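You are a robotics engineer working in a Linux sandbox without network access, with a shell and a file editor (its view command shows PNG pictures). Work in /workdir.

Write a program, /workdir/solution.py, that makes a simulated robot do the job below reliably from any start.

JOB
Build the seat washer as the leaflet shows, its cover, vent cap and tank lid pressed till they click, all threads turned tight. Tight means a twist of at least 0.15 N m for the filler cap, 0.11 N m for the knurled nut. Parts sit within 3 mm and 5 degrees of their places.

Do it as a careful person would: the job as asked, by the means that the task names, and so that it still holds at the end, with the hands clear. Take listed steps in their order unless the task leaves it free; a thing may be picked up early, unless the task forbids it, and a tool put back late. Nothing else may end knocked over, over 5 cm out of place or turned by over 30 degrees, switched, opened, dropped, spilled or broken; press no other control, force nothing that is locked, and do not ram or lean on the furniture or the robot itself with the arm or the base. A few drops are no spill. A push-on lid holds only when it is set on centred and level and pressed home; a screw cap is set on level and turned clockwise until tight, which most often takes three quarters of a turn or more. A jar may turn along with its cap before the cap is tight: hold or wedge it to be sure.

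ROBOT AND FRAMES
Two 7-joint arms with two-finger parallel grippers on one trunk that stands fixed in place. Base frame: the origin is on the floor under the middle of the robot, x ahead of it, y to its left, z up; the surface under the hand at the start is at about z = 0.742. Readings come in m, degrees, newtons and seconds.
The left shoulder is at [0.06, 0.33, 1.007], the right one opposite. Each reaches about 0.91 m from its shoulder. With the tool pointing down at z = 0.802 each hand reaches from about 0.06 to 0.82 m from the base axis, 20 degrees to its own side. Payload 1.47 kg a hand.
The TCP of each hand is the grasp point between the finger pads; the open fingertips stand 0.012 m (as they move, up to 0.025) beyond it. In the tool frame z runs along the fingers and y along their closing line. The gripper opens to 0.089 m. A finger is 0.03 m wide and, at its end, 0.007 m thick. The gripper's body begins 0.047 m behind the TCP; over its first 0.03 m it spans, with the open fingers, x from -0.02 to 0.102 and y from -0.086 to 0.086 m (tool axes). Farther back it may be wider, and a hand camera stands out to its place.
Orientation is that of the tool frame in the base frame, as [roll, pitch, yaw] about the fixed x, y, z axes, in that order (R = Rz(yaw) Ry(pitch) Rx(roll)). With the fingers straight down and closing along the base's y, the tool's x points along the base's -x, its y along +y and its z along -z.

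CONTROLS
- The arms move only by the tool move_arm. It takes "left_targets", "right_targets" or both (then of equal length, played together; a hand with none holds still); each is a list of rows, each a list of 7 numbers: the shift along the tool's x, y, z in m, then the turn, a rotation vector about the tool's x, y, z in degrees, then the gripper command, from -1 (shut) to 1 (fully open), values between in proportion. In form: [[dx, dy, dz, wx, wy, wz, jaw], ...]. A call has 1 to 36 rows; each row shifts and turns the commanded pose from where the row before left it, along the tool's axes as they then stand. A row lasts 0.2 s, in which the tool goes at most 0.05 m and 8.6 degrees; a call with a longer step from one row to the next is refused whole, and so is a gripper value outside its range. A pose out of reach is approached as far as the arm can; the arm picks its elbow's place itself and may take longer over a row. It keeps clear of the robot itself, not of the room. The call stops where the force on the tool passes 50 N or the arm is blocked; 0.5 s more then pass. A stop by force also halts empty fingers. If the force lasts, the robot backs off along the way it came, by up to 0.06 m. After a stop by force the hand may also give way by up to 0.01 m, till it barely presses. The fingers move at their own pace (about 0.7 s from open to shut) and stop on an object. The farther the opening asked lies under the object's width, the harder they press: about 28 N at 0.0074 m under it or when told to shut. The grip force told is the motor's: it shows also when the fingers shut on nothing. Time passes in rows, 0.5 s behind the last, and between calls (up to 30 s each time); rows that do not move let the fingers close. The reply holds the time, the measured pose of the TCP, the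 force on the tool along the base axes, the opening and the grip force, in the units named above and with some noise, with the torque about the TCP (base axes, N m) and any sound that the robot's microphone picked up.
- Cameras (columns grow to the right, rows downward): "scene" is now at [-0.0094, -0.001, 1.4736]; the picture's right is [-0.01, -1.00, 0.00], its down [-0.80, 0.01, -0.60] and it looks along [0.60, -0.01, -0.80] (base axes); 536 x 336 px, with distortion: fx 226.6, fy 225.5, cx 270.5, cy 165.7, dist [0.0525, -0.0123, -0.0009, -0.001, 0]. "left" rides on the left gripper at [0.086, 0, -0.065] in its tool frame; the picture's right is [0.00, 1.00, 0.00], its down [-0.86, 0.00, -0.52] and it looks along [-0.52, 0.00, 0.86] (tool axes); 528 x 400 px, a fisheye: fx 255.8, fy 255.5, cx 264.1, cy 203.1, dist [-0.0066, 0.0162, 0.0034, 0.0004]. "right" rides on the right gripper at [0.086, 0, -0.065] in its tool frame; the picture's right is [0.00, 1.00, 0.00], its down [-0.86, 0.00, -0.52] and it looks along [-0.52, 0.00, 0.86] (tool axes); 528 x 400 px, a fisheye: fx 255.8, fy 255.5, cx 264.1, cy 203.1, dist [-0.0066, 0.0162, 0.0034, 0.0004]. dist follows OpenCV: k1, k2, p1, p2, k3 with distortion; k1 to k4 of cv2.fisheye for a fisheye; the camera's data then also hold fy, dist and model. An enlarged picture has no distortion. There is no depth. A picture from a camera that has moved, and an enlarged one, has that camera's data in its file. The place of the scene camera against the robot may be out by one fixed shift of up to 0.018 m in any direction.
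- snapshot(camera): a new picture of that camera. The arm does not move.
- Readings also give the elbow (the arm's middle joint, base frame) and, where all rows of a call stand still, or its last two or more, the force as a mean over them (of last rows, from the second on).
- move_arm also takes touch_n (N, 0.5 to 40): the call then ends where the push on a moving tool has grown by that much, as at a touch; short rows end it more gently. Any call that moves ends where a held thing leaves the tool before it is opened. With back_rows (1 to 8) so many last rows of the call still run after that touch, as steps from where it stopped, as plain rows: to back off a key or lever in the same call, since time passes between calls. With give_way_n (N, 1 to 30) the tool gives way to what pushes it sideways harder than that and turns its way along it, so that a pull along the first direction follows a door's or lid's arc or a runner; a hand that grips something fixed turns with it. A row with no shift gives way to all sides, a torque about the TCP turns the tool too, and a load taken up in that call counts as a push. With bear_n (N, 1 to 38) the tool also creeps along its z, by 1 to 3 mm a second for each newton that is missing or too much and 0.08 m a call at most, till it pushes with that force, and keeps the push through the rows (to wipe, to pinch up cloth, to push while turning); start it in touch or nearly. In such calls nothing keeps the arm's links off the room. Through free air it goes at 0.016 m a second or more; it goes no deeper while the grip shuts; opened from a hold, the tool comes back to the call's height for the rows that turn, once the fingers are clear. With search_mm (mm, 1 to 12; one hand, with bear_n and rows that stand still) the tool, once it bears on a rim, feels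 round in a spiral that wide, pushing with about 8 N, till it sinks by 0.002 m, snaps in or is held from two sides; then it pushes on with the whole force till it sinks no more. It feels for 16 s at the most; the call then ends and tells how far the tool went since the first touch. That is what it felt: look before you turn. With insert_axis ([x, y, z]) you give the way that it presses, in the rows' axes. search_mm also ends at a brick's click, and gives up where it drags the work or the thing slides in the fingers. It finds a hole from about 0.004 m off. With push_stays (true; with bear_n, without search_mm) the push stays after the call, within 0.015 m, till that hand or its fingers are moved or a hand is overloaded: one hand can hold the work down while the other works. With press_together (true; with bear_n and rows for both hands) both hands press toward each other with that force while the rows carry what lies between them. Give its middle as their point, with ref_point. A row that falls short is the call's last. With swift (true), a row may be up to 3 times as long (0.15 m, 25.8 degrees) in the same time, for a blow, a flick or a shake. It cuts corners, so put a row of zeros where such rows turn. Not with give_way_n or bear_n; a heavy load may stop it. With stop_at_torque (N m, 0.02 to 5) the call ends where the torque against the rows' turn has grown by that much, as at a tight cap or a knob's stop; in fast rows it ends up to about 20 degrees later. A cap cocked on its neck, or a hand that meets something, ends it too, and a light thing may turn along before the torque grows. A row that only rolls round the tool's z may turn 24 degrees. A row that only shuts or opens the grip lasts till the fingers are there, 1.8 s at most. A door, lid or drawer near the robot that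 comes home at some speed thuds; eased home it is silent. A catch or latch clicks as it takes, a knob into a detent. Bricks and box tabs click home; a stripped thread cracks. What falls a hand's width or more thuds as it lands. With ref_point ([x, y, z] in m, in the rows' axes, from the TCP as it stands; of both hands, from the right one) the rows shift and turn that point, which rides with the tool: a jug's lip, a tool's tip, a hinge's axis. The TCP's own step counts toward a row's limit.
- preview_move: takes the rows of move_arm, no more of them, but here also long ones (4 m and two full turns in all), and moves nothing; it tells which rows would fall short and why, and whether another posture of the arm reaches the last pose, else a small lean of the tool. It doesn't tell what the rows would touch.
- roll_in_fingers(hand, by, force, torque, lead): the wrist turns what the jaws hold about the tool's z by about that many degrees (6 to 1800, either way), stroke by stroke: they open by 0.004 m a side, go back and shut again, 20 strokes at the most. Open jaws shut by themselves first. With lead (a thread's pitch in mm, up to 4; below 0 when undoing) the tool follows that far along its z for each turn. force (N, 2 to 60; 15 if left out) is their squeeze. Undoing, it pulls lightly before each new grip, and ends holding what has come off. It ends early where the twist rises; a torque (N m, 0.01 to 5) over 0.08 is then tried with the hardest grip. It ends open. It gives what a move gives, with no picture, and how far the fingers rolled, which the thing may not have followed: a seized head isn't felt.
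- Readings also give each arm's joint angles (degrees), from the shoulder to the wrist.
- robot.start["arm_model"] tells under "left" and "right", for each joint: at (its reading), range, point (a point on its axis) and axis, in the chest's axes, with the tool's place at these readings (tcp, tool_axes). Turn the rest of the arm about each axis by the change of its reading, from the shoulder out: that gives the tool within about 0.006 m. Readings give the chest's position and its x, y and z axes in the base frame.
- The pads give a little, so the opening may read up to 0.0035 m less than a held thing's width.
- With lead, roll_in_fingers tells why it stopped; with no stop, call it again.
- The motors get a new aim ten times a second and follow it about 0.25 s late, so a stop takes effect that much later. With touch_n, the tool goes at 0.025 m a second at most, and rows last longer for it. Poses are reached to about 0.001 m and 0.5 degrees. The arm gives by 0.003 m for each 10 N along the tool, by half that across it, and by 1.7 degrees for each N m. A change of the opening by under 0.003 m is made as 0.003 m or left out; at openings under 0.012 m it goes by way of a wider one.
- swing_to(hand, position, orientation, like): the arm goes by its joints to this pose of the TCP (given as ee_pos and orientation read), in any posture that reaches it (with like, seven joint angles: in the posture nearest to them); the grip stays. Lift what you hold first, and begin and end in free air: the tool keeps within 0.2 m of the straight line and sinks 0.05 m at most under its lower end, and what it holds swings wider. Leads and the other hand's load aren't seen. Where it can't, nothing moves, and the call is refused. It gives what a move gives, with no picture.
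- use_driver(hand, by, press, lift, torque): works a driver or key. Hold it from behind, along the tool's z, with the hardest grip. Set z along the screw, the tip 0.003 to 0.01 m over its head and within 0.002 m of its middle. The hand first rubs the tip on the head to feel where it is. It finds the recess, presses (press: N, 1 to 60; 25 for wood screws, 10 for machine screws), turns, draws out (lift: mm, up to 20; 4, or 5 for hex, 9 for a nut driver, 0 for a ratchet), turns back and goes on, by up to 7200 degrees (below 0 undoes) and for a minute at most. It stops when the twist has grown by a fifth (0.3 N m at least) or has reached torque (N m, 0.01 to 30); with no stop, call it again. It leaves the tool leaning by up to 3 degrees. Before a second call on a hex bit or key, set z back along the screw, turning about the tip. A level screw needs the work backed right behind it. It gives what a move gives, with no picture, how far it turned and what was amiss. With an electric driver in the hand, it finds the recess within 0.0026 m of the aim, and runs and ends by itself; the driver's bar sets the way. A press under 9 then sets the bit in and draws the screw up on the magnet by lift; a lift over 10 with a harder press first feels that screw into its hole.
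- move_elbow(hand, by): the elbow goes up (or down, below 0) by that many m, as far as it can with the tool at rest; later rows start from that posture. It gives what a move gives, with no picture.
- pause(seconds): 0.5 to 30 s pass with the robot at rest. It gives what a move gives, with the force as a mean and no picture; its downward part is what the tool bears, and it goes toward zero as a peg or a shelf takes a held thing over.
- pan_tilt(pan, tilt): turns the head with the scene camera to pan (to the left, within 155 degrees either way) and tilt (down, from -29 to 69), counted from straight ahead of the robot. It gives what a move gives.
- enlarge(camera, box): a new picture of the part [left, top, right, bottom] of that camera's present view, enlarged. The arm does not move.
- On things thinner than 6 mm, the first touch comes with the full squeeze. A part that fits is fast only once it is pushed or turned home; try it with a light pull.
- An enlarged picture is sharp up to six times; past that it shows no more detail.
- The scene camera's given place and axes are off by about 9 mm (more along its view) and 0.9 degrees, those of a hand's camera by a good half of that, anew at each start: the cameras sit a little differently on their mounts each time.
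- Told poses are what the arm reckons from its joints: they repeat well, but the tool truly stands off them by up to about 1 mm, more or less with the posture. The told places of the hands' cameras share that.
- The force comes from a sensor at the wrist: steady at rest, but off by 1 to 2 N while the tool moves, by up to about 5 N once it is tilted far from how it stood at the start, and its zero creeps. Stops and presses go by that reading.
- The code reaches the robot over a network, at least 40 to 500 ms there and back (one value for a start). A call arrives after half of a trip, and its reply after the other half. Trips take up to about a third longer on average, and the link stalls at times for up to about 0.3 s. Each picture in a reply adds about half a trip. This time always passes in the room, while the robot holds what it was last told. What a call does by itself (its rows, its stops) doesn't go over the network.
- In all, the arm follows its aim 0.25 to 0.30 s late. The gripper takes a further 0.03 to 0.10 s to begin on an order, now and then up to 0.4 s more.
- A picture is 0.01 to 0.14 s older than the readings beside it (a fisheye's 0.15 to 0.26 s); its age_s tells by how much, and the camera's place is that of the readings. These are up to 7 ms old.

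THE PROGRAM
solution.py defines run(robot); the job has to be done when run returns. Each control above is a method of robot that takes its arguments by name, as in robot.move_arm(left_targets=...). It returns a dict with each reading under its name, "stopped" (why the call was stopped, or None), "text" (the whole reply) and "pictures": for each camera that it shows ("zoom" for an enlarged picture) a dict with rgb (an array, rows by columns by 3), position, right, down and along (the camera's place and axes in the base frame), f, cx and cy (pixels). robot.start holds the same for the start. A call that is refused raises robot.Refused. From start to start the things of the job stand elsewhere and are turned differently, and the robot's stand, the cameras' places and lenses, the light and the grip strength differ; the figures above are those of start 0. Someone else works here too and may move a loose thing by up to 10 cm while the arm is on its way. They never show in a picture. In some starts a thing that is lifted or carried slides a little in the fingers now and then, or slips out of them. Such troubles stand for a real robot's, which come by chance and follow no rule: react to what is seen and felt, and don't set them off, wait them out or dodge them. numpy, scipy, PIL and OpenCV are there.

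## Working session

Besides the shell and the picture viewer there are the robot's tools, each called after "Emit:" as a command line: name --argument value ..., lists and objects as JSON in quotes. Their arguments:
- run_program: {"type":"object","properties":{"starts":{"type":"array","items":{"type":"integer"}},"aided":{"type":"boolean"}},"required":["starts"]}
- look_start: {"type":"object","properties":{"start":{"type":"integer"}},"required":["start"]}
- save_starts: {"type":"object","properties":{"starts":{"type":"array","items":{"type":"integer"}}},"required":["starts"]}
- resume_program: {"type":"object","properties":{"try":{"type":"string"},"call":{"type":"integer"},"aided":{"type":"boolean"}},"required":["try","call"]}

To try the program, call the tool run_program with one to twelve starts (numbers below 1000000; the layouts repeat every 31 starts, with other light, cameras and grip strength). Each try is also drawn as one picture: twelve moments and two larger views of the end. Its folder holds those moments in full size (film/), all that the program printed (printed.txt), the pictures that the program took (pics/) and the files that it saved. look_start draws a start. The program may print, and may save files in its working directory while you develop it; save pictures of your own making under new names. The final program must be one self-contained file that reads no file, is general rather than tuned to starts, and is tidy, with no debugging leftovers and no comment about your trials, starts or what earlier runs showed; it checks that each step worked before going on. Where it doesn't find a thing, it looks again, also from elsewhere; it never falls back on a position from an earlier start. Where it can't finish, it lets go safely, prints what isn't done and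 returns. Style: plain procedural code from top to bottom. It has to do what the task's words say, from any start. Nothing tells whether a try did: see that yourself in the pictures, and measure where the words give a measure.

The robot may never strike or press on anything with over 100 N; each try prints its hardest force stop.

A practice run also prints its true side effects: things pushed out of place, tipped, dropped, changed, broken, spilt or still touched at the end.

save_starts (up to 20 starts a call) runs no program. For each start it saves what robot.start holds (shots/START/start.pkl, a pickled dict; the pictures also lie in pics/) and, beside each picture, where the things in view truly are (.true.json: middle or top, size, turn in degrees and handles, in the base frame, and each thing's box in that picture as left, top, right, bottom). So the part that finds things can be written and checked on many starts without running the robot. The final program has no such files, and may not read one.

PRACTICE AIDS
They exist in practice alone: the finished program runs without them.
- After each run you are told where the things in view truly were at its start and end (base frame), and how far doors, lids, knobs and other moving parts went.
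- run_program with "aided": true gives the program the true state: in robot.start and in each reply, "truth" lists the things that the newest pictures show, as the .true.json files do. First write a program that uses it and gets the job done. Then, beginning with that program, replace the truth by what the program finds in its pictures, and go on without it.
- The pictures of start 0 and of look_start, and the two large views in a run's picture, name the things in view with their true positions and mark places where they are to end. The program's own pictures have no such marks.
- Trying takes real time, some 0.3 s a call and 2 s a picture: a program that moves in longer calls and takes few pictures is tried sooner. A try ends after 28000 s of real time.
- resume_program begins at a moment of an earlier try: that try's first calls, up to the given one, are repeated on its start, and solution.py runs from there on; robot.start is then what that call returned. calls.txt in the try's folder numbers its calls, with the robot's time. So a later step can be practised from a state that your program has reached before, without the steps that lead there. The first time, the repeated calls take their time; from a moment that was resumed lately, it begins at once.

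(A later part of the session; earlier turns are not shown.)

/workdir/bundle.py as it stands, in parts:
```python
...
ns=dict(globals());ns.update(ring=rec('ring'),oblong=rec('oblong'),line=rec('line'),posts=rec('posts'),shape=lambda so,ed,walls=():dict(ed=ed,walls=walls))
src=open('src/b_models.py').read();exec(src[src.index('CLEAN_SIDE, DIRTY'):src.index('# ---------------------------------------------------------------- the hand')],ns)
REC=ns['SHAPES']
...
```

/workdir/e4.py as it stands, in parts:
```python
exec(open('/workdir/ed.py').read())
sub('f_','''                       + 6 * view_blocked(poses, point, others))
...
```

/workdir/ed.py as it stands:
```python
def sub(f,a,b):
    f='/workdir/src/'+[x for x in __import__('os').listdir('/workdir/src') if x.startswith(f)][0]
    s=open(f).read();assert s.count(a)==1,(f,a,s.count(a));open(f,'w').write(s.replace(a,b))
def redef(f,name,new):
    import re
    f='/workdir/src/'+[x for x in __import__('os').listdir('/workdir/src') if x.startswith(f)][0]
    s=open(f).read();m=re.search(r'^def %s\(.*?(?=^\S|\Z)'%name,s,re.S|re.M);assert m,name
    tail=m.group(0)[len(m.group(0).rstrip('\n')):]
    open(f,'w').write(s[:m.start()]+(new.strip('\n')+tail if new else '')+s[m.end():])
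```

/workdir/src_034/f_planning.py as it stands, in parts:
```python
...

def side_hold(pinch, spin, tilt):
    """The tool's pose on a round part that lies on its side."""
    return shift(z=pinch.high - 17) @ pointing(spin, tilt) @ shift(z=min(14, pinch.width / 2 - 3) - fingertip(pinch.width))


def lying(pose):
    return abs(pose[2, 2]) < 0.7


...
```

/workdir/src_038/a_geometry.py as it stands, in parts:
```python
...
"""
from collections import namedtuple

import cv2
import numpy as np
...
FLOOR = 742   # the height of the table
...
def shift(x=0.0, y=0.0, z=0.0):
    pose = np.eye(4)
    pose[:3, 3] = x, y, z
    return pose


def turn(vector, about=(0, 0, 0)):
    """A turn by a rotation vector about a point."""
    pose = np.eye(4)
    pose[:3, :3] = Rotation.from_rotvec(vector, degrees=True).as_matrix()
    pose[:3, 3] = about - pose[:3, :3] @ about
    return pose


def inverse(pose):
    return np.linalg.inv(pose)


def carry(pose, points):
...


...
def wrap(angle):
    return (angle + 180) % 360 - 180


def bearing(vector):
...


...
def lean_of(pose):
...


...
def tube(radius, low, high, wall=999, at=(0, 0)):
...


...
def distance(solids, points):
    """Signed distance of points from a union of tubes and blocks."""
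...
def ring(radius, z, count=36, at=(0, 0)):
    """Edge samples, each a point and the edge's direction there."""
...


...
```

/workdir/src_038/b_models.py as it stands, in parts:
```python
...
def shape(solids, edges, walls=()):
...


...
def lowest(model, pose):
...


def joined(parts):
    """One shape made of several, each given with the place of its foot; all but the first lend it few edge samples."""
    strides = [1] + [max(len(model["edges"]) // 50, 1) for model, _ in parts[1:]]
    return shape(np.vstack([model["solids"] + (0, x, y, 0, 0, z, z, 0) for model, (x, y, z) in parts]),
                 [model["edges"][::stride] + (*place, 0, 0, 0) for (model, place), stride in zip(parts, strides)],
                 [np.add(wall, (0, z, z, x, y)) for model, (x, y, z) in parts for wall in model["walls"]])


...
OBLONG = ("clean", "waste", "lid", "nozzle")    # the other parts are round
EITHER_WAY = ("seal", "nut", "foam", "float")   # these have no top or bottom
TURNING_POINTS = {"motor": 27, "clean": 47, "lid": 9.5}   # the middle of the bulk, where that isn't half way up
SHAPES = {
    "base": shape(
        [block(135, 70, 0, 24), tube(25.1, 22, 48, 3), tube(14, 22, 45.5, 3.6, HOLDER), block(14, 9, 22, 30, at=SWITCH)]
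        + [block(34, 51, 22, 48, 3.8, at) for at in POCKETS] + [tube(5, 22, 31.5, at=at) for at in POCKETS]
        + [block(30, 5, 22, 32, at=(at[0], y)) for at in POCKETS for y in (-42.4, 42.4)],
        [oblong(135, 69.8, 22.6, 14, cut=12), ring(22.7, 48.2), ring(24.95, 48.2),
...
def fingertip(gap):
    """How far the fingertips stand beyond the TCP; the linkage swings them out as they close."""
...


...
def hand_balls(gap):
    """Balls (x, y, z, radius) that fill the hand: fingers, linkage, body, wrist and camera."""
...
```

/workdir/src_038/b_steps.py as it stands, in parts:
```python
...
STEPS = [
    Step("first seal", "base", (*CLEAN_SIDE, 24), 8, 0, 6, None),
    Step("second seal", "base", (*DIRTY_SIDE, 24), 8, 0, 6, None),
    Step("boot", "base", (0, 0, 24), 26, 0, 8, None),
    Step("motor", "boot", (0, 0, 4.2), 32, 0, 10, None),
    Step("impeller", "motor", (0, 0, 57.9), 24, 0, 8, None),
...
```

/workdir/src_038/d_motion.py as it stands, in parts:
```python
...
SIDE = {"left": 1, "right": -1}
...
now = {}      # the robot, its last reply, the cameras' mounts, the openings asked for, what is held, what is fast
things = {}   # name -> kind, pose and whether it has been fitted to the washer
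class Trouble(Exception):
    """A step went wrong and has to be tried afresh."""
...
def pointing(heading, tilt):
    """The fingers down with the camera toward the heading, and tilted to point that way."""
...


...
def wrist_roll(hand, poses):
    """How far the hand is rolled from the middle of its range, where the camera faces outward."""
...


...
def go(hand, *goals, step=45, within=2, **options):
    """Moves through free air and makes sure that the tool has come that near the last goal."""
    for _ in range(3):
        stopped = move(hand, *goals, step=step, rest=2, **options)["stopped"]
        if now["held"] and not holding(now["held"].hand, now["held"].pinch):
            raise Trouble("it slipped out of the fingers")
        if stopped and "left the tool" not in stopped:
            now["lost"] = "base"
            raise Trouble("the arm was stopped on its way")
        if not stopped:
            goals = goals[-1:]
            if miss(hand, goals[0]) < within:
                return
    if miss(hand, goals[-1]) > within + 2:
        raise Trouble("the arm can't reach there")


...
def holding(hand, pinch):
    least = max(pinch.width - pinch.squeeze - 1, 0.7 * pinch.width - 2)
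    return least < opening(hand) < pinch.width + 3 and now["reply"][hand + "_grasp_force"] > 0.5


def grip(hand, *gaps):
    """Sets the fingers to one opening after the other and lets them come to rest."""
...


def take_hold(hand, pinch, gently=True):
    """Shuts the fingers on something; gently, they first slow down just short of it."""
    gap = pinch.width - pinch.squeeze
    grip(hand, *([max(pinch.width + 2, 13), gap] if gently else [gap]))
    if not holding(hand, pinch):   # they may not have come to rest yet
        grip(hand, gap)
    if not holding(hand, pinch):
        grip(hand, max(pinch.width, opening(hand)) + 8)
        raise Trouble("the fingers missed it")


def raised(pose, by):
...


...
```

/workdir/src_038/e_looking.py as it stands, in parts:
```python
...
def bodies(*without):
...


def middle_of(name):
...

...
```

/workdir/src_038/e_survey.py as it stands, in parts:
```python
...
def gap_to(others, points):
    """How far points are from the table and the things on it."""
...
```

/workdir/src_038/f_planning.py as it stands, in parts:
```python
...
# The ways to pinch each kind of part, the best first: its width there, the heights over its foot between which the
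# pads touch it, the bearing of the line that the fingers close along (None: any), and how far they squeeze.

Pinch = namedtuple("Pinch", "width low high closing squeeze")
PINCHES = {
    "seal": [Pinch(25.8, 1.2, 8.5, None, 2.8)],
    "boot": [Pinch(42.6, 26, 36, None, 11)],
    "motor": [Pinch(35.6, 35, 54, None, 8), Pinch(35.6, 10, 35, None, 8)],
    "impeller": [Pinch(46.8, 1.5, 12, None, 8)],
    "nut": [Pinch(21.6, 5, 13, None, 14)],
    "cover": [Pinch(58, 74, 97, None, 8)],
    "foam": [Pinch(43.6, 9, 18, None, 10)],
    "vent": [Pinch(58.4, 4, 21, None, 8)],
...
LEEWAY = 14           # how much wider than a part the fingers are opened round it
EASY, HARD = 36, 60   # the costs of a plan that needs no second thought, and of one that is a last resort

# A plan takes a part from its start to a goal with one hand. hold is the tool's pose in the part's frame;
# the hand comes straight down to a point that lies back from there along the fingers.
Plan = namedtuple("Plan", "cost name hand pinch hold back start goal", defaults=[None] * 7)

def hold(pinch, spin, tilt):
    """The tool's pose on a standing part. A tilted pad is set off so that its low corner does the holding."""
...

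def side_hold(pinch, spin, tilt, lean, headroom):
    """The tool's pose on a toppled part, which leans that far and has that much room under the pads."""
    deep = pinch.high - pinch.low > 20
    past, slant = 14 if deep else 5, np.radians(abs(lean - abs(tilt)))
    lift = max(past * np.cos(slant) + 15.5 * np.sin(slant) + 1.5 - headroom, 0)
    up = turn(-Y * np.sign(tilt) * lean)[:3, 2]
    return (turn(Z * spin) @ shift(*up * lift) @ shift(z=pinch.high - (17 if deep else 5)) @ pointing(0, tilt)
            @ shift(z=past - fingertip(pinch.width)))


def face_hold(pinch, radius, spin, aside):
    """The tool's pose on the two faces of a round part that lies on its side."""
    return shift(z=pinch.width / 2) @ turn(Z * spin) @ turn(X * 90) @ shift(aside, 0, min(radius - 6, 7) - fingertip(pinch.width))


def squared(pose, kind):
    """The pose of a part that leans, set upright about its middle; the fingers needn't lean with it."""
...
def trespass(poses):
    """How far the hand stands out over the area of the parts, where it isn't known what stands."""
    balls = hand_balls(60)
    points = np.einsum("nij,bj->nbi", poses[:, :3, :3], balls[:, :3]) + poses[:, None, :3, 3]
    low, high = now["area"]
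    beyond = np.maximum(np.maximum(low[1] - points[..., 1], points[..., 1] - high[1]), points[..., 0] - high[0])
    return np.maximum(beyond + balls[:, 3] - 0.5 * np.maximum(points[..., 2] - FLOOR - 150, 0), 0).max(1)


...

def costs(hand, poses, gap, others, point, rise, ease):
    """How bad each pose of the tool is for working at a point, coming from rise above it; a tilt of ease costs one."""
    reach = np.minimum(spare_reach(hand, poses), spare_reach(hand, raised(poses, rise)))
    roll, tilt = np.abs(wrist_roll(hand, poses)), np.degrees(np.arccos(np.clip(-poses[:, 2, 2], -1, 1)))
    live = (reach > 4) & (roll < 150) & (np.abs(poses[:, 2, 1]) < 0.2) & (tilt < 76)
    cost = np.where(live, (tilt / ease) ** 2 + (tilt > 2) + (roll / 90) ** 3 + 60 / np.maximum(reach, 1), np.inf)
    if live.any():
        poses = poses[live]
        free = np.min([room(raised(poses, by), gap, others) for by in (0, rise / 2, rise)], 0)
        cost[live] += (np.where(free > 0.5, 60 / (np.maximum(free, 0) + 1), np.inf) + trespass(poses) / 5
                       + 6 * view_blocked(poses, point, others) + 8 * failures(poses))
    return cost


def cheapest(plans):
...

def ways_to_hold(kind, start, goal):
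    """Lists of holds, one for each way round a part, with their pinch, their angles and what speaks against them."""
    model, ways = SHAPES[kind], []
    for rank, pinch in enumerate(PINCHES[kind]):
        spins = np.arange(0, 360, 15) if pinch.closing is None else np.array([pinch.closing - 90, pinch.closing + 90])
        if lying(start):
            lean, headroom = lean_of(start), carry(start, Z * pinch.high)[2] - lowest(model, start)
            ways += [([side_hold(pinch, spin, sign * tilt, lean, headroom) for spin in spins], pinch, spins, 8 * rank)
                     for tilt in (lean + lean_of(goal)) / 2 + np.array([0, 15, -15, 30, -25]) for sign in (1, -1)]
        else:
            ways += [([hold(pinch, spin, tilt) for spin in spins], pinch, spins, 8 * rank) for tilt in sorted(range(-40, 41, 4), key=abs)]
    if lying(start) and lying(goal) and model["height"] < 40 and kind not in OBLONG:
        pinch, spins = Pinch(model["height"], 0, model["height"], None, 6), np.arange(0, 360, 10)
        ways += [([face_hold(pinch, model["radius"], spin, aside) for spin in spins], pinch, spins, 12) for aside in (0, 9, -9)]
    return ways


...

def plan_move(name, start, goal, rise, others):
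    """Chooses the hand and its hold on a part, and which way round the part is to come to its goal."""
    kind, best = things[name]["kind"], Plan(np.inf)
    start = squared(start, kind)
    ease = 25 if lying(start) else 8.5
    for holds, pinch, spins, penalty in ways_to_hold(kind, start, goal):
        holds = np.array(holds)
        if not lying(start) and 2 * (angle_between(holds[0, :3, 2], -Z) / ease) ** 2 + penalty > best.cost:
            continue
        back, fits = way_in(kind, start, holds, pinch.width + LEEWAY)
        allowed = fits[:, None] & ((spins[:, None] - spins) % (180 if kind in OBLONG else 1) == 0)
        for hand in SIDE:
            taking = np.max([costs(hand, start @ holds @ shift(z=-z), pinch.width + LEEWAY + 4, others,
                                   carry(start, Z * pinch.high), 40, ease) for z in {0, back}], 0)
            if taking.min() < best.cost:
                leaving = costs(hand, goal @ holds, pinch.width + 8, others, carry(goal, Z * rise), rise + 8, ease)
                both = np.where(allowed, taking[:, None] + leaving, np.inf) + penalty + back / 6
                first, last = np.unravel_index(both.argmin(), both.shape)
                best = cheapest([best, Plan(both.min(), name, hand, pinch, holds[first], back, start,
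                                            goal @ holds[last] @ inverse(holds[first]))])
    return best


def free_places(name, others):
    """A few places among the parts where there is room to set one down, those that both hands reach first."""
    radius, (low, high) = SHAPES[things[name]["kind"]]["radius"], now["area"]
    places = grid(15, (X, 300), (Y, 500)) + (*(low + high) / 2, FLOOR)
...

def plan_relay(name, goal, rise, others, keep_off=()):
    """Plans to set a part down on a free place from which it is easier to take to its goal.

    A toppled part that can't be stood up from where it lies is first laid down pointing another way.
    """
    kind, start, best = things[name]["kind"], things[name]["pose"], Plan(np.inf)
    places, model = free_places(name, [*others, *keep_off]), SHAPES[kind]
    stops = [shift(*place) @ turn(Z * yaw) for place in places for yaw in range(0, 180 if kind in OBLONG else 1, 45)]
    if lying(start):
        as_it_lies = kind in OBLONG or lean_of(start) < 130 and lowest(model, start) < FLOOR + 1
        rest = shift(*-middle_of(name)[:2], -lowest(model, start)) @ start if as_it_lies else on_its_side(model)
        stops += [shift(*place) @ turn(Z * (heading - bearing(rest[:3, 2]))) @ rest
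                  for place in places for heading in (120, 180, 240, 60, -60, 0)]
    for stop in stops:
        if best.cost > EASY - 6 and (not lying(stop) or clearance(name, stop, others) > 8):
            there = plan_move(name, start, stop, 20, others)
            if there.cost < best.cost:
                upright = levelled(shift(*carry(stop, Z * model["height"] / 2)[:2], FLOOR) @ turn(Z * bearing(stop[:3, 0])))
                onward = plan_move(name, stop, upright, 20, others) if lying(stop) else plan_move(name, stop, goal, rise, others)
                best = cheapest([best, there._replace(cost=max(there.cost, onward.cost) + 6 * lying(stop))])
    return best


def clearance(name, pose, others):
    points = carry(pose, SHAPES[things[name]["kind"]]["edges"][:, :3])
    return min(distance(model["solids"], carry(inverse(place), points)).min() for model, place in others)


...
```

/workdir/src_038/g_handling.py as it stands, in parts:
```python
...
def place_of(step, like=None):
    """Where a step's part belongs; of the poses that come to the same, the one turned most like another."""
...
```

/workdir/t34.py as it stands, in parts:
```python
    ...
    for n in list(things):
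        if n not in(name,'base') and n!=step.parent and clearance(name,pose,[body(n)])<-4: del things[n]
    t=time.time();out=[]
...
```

View /workdir/v.png

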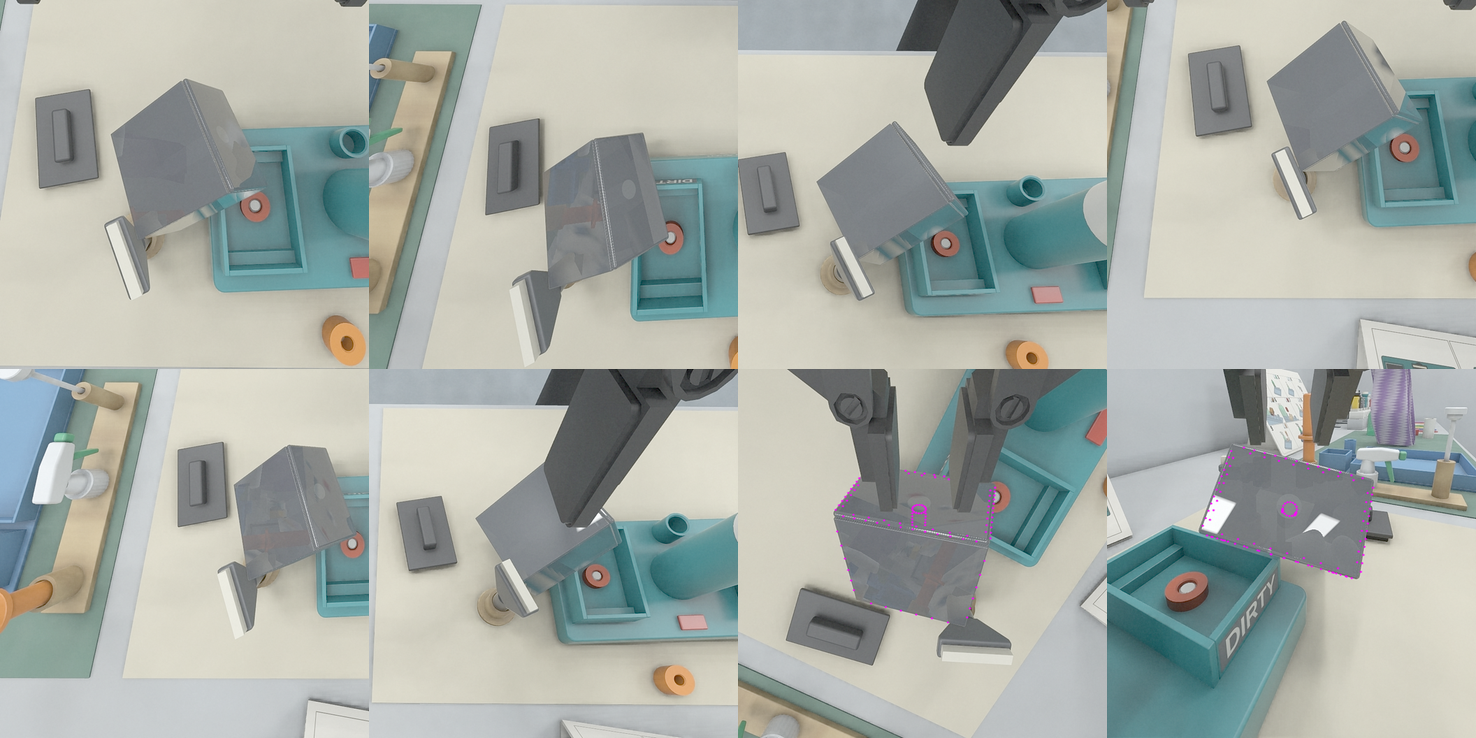

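```bash
cd /workdir; export OMP_NUM_THREADS=1; cat > e5.py <<'EOF'
exec(open('/workdir/ed.py').read())
# soft grips
sub('f_','"foam": [Pinch(43.6, 9, 18, None, 10)]','"foam": [Pinch(43.6, 9, 18, None, 16)]')
sub('f_','Pinch(25.8, 1.2, 8.5, None, 2.8)','Pinch(25.8, 1.2, 8.5, None, 3.2)')
sub('d_','0.7 * pinch.width - 2','0.65 * pinch.width - 2')
sub('d_','''    if not holding(hand, pinch):   # they may not have come to rest yet
        grip(hand, gap)
''','''    for _ in range(3):
        if now["reply"]["stopped"] or not holding(hand, pinch):   # they may not have come to rest yet
            grip(hand, gap)
''')
# planning
sub('f_','''Pinch = namedtuple("Pinch", "width low high closing squeeze")''','''Pinch = namedtuple("Pinch", "width low high closing squeeze breadth", defaults=[0])''')
sub('f_','''# pads touch it, the bearing of the line that the fingers close along (None: any), and how far they squeeze.''',
'''# pads touch it, the bearing of the line that the fingers close along (None: any), and how far they squeeze.''')
sub('f_','''# A plan takes a part from its start to a goal with one hand. hold is the tool's pose in the part's frame;
# the hand comes straight down to a point that lies back from there along the fingers.
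Plan = namedtuple("Plan", "cost name hand pinch hold back start goal", defaults=[None] * 7)''',
'''# A plan takes a part from its start to a goal with one hand. hold is the tool's pose in the part's frame. The hand
# comes straight down to a point that lies back from there along the fingers, which are leeway wider than the part.
Plan = namedtuple("Plan", "cost name hand pinch hold start goal back leeway", defaults=[None] * 6 + [0, LEEWAY])''')
redef('f_','side_hold','''
def side_hold(pinch, spin, tilt):
    """The tool's pose on the upper end of a tall part that lies on its side."""
    return turn(Z * spin) @ shift(z=pinch.high - 17) @ pointing(0, tilt) @ shift(z=14 - fingertip(pinch.width))
''')
redef('f_','face_hold','')
redef('f_','ways_to_hold','')
redef('f_','way_in','')
redef('f_','room','''
def balls_at(poses, gap):
    """The middles of the balls that fill the hand, for each pose of the tool, and their radii."""
    balls = hand_balls(gap)
    return balls[:, :3] @ poses[:, :3, :3].transpose(0, 2, 1) + poses[:, None, :3, 3], balls[:, 3]


def room(poses, gap, others):
    """For each pose of the tool, how near the hand comes to the other things."""
    points, radii = balls_at(poses, gap)
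    nearest = np.full(points.shape[:2], 40.0)
    for model, pose in others:
        local = carry(inverse(pose), points)
        near = (np.hypot(local[..., 0], local[..., 1]) < model["radius"] + radii + 40) & (local[..., 2] < model["height"] + radii + 40)
        gaps = distance(model["solids"], local[near]) - np.broadcast_to(radii, near.shape)[near]
        nearest[near] = np.minimum(nearest[near], gaps)
    over_table = np.where(radii > 5, points[..., 2] - radii - FLOOR, 40)
    return np.minimum(nearest, over_table).min(1)


def passes(kind, pose, holds, gap, back=0):
    """For each hold on a part in a pose, whether the hand gets there past the part itself."""
    aloft = raised(pose, 500)
    stages = [aloft @ holds] + [raised(aloft @ holds @ shift(z=-back), by) for by in (0, 12, 28, 50)]
    clear = np.ones(len(holds), bool)
    for stage in stages:
        clear[clear] = room(stage[clear], gap, [(SHAPES[kind], aloft)]) > 1
    return clear
''')
sub('f_','''    balls = hand_balls(60)
    points = np.einsum("nij,bj->nbi", poses[:, :3, :3], balls[:, :3]) + poses[:, None, :3, 3]
    low, high = now["area"]
''','''    (points, radii), (low, high) = balls_at(poses, 60), now["area"]
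''')
sub('f_','beyond + balls[:, 3] - 0.5','beyond + radii - 0.5')
sub('f_','''def costs(hand, poses, gap, others, point, rise, ease):
    """How bad each pose of the tool is for working at a point, coming from rise above it; a tilt of ease costs one."""
''','''def tilts(poses):
    """For each pose of the tool, how far it is from pointing down, and how far the line it closes along is from level."""
    return np.degrees(np.arccos(np.clip(-poses[:, 2, 2], -1, 1))), np.degrees(np.arcsin(np.minimum(np.abs(poses[:, 2, 1]), 1)))


def costs(hand, poses, gap, others, point, rise, ease, most_slant=11):
    """How bad each pose of the tool is for working at a point, coming from rise above it; a tilt of ease costs one."""
''')
sub('f_','''    roll, tilt = np.abs(wrist_roll(hand, poses)), np.degrees(np.arccos(np.clip(-poses[:, 2, 2], -1, 1)))
    live = (reach > 4) & (roll < 150) & (np.abs(poses[:, 2, 1]) < 0.2) & (tilt < 76)
''','''    roll, (tilt, slant) = np.abs(wrist_roll(hand, poses)), tilts(poses)
    live = (reach > 4) & (roll < 150) & (slant < most_slant) & (tilt < 76)
''')
redef('f_','plan_move','''
def plan_move(name, start, goal, rise, others):
    """Chooses the hand and its hold on a part, and which way round the part is to come to its goal."""
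    kind, best = things[name]["kind"], Plan(np.inf)
    start = squared(start, kind)
    if lying(start):
        holder, ease, angles = side_hold, 25, [sign * tilt for tilt in (45, 60, 30, 75, 20) for sign in (1, -1)]
    else:
        holder, ease, angles = hold, 8.5, sorted(range(-40, 41, 4), key=abs)
    for (rank, pinch), tilt in product(enumerate(PINCHES[kind]), angles):
        if not lying(start) and 2 * (tilt / ease) ** 2 + 8 * rank > best.cost:
            continue
        spins = np.arange(0, 360, 15) if pinch.closing is None else np.array([pinch.closing - 90, pinch.closing + 90])
        holds = np.array([holder(pinch, spin, tilt) for spin in spins])
        fits = passes(kind, start, holds, pinch.width + LEEWAY)
        allowed = fits[:, None] & ((spins[:, None] - spins) % (180 if kind in OBLONG else 1) == 0)
        for hand in SIDE:
            taking = costs(hand, start @ holds, pinch.width + LEEWAY + 4, others, carry(start, Z * pinch.high), 40, ease)
            if taking.min() < best.cost:
                leaving = costs(hand, goal @ holds, pinch.width + 8, others, carry(goal, Z * rise), rise + 8, ease)
                both = np.where(allowed, taking[:, None] + leaving, np.inf) + 8 * rank
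                first, last = np.unravel_index(both.argmin(), both.shape)
                best = cheapest([best, Plan(both.min(), name, hand, pinch, holds[first], start,
                                            goal @ holds[last] @ inverse(holds[first]))])
    return best
''')
sub('a_','from collections import namedtuple\n','from collections import namedtuple\nfrom itertools import product\n')
redef('f_','plan_relay','''
def plan_relay(name, goal, rise, others, keep_off=()):
    """Plans to stand a part on a free place from which it is easier to take to its goal."""
    kind, start, best = things[name]["kind"], things[name]["pose"], Plan(np.inf)
    for place, yaw in product(free_places(name, [*others, *keep_off]), range(0, 180 if kind in OBLONG else 1, 45)):
        if best.cost > EASY - 6:
            stop = shift(*place) @ turn(Z * yaw)
            there = plan_move(name, start, stop, 20, others)
            if there.cost < best.cost:
                best = cheapest([best, there._replace(cost=max(there.cost, plan_move(name, stop, goal, rise, others).cost))])
    return best
''')
s=open('/workdir/src/f_planning.py').read()
k=s.index('def clearance(');open('/workdir/src/f_planning.py','w').write(s[:k].rstrip()+'\n')
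open('/workdir/src/f_rescue.py','w').write('''# ---------------------------------------------------------------- planning for parts that have fallen
# A fallen part is pinched wherever the fingers get at it. A round one offers its whole side and, if it is short,
# its two ends; the others offer these faces, where breadth is half the width of a flat one.

CLASPS = {
    "clean": [Pinch(58.6, 0, 94, 0, 8, 46), Pinch(32, 98, 114, None, 8)],
    "strainer": [Pinch(30.8, 15, 23, None, 6)],
    "waste": [Pinch(59, 0, 96, 0, 8, 46), Pinch(9, 71, 87, None, 9)],
    "lid": [Pinch(16.3, 13, 27, 0, 8, 25), Pinch(52.4, 13, 27, 90, 8, 7), Pinch(58.7, 7, 11, 0, 8, 45)],
    "nozzle": [Pinch(54.2, 64, 79, 0, 8, 7), Pinch(16.3, 52, 79, 90, 8, 14), Pinch(19.2, 0, 42, None, 8)],
}
SNUG = 8          # the leeway of the fingers round a fallen part
MOST_SLANT = 46   # how far from level they may close


def faces_of(kind):
    """The pinches for a fallen part, each with frames midway between the pads, which close along their y."""
    model, found = SHAPES[kind], []
    for pinch in CLASPS.get(kind, [PINCHES[kind][0]._replace(low=0)]):
        closings = range(0, 360, 15) if pinch.closing is None else (pinch.closing, pinch.closing + 180)
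        found.append((pinch, [turn(Z * (closing - 90)) @ shift(z=(pinch.low + pinch.high) / 2) for closing in closings]))
    if kind not in OBLONG and model["height"] < 40:
        half = 0.7 * model["radius"]
        found.append((Pinch(model["height"], -half, half, None, 7, half),
                      [shift(z=model["height"] / 2) @ turn(X * quarter) for quarter in (90, -90)]))
    return found


def clasps(kind, pinch, frames):
    """Holds from all sides in which the pads lap over a part's faces, and how weak each of them is."""
    half, tips = (pinch.high - pinch.low) / 2, []
    for angle, aside, depth in product(range(0, 360, 15), (0, 8, -8, 15, -15), (4, 7, 11, 17, 26)):
        edge = np.abs(turn(Y * angle)[:3, 2]) @ (pinch.breadth, 0, half)
        tips.append(turn(Y * angle) @ shift(aside, 0, depth - edge))
    spots = np.array([(x * pinch.breadth, 0, z * half) for x, z in product(np.linspace(-1, 1, 9), repeat=2)])
    x, _, z = np.array([carry(inverse(tip), spots) for tip in tips]).T
    lap = np.minimum(np.minimum(15.5 - np.abs(x), -z), z + 36).max(0)
    tips, lap = np.array(tips)[lap > 3.4], lap[lap > 3.4]
    tips = np.concatenate([frame @ tips for frame in frames])
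    lever = np.linalg.norm((tips @ shift(z=-8))[:, :3, 3] - Z * TURNING_POINTS.get(kind, SHAPES[kind]["height"] / 2), axis=1)
    return tips @ shift(z=-fingertip(pinch.width)), np.tile(30 / np.minimum(lap, 10), len(frames)) + lever / 8


def awkwardness(poses, gap):
    """How bad each pose of the tool is by its tilt alone; it is ruled out if the hand would touch the table."""
    (points, radii), (tilt, slant) = balls_at(poses, gap), tilts(poses)
    possible = (tilt < 76) & (slant < MOST_SLANT) & ((points[..., 2] - radii).min(1) > FLOOR + 2)
    return np.where(possible, (tilt / 25) ** 2 + (slant / 15) ** 2, np.inf)


def resting_ways(kind):
    """The poses of a part on the table (on its foot, its head or a side), and how far each is from standing."""
    turns = [np.eye(4), turn(Y * 180)] + [turn(Y * 90) @ turn(Z * roll) for roll in range(0, 360, 90 if kind in OBLONG else 15)]
    return [(raised(way_up, FLOOR - lowest(SHAPES[kind], way_up)), lean_of(right_way_up(kind, way_up))) for way_up in turns]


def ways_to_rescue(name, others):
    """Plans to take a fallen part, each for a way of setting it down but not yet for a place; the cheapest first."""
    kind, start, plans = things[name]["kind"], things[name]["pose"], []
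    for (pinch, frames), back in product(faces_of(kind), (0, 30)):
        gap, (holds, weak) = pinch.width + SNUG, clasps(kind, pinch, frames)
        good = np.isfinite(awkwardness(start @ holds, gap))
        good[good] = passes(kind, start, holds[good], gap, back)
        if not good.any():
            continue
        holds = holds[good]
        weak = weak[good] + (tilts(start @ holds)[1] / 15) ** 2 + back / 10
        leaving = [(rest, awkwardness(rest @ holds, gap) + lean / 3) for rest, lean in resting_ways(kind)]
        for hand in SIDE:
            taking = weak + np.max([costs(hand, start @ holds @ shift(z=-z), gap + 1, others, middle_of(name), 40, 25, MOST_SLANT)
                                    for z in {0, back}], 0)
            plans += [Plan(taking[k] + cost[k], name, hand, pinch, holds[k], start, rest, back, SNUG)
                      for rest, cost in leaving for k in np.argsort(taking + cost)[:3]]
    return sorted((plan for plan in plans if np.isfinite(plan.cost)), key=lambda plan: plan.cost)


def plan_rescue(name, others, keep_off=()):
    """Plans to set a fallen part down on a free place: standing, or else so that it can be stood up next."""
    kind, best = things[name]["kind"], Plan(np.inf)
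    model, places = SHAPES[kind], free_places(name, [*others, *keep_off])
    for plan in ways_to_rescue(name, others)[:200 * len(places)]:
        gap = plan.pinch.width + SNUG
        if plan.cost < best.cost - 5 and passes(kind, plan.goal, plan.hold[None], gap, plan.back)[0]:
            centred = shift(*-carry(plan.goal, Z * model["height"] / 2)[:2]) @ plan.goal
            for place in places:
                stops = np.array([shift(*place[:2]) @ turn(Z * yaw) @ centred for yaw in range(0, 360, 20)])
                cost = plan.cost + np.max([costs(plan.hand, stops @ plan.hold @ shift(z=-z), gap, others, place + Z * 20, 30, 99, MOST_SLANT)
                                           for z in {0, plan.back}], 0)
                if 45 < lean_of(centred) < 135:   # it is stood up from the side of its top, which should face the robot
                    cost += np.abs(wrap(bearing(stops[:, :3, 2].T) - 180)) / 12
                for k in np.argsort(cost):
                    if cost[k] < best.cost and gap_to(others, carry(raised(stops[k], 20), model["edges"][:, :3])).min() > 8:
                        best = plan._replace(cost=cost[k], goal=stops[k])
    return best._replace(cost=best.cost - lean_of(best.goal) / 3 - 10) if best.name else best


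# ---------------------------------------------------------------- choosing the next move

def plan_aside(step, others, keep_off=()):
    """Plans to set a step's part down on a free place."""
    plan = Plan(np.inf)
    if step.name == "cover" or not lying(things[step.name]["pose"]):
        plan = plan_relay(step.name, place_of(step), step.entry, others, keep_off)
    return plan if plan.cost < HARD else cheapest([plan, plan_rescue(step.name, others, keep_off)])


def plan_part(step, others):
    """Plans to take a step's part to its place, or else to a better start. Returns whether it gets to its place too."""
    start, direct = things[step.name]["pose"], Plan(np.inf)
    if step.name == "cover" or not lying(start):
        direct = plan_move(step.name, start, place_of(step), step.entry, others)
    if direct.cost > EASY:
        aside = plan_aside(step, others)
        if aside.cost < direct.cost - 10:
            return aside, False
    return direct, True


def plan_step(step):
    """The next move toward a step; where its part is hemmed in, that is to set a neighbour aside."""
    plan, final = plan_part(step, bodies(step.name))
    round_it = (shape([tube(90, 0, 100)], [ring(90, 0)]), shift(*middle_of(step.name)[:2], FLOOR))
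    for later in STEPS[STEPS.index(step) + 1:]:
        if plan.cost > HARD and later.name in things and np.linalg.norm(middle_of(later.name) - middle_of(step.name)) < 190:
            without = plan_part(step, bodies(step.name, later.name))[0]
            if without.cost < plan.cost - 15:
                aside = plan_aside(later, bodies(later.name), [round_it])
                if aside.cost < plan.cost - 15:
                    plan, final = aside._replace(cost=max(aside.cost, without.cost)), False
    if not np.isfinite(plan.cost):
        now["lost"] = step.name
        raise Trouble("no hand can get at it")
    return plan, final
''')
sub('b_models','''def joined(parts):''','''def right_way_up(kind, pose):
    """The same pose with the upper end for the top, if the part has no top or bottom."""
    return pose @ turn(Y * 180, Z * SHAPES[kind]["height"] / 2) if kind in EITHER_WAY and pose[2, 2] < 0 else pose


def joined(parts):''')
EOF
python3 e5.py; sed -i "s/clearance(name,pose,\[body(n)\])/gap_to([body(n)],carry(pose,SHAPES[k]['edges'][:,:3])+Z*0.01*0).min() if 0 else distance(body(n)[0]['solids'],carry(inverse(body(n)[1])@pose,SHAPES[k]['edges'][:,:3])).min()/; " t34.py; grep -n "del things" t34.py
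```

```text
13:        if n not in(name,'base') and n!=step.parent and gap_to([body(n)],carry(pose,SHAPES[k]['edges'][:,:3])+Z*0.01*0).min() if 0 else distance(body(n)[0]['solids'],carry(inverse(body(n)[1])@pose,SHAPES[k]['edges'][:,:3])).min()<-4: del things[n]
```

```bash
cd /workdir; wc -l src/*
```

```text
  126 src/a_geometry.py
  132 src/b_models.py
   23 src/b_steps.py
  184 src/c_vision.py
  224 src/d_motion.py
  123 src/e_looking.py
  326 src/e_survey.py
  172 src/f_planning.py
  133 src/f_rescue.py
  267 src/g_handling.py
  154 src/h_threads.py
   76 src/i_main.py
 1940 total
```

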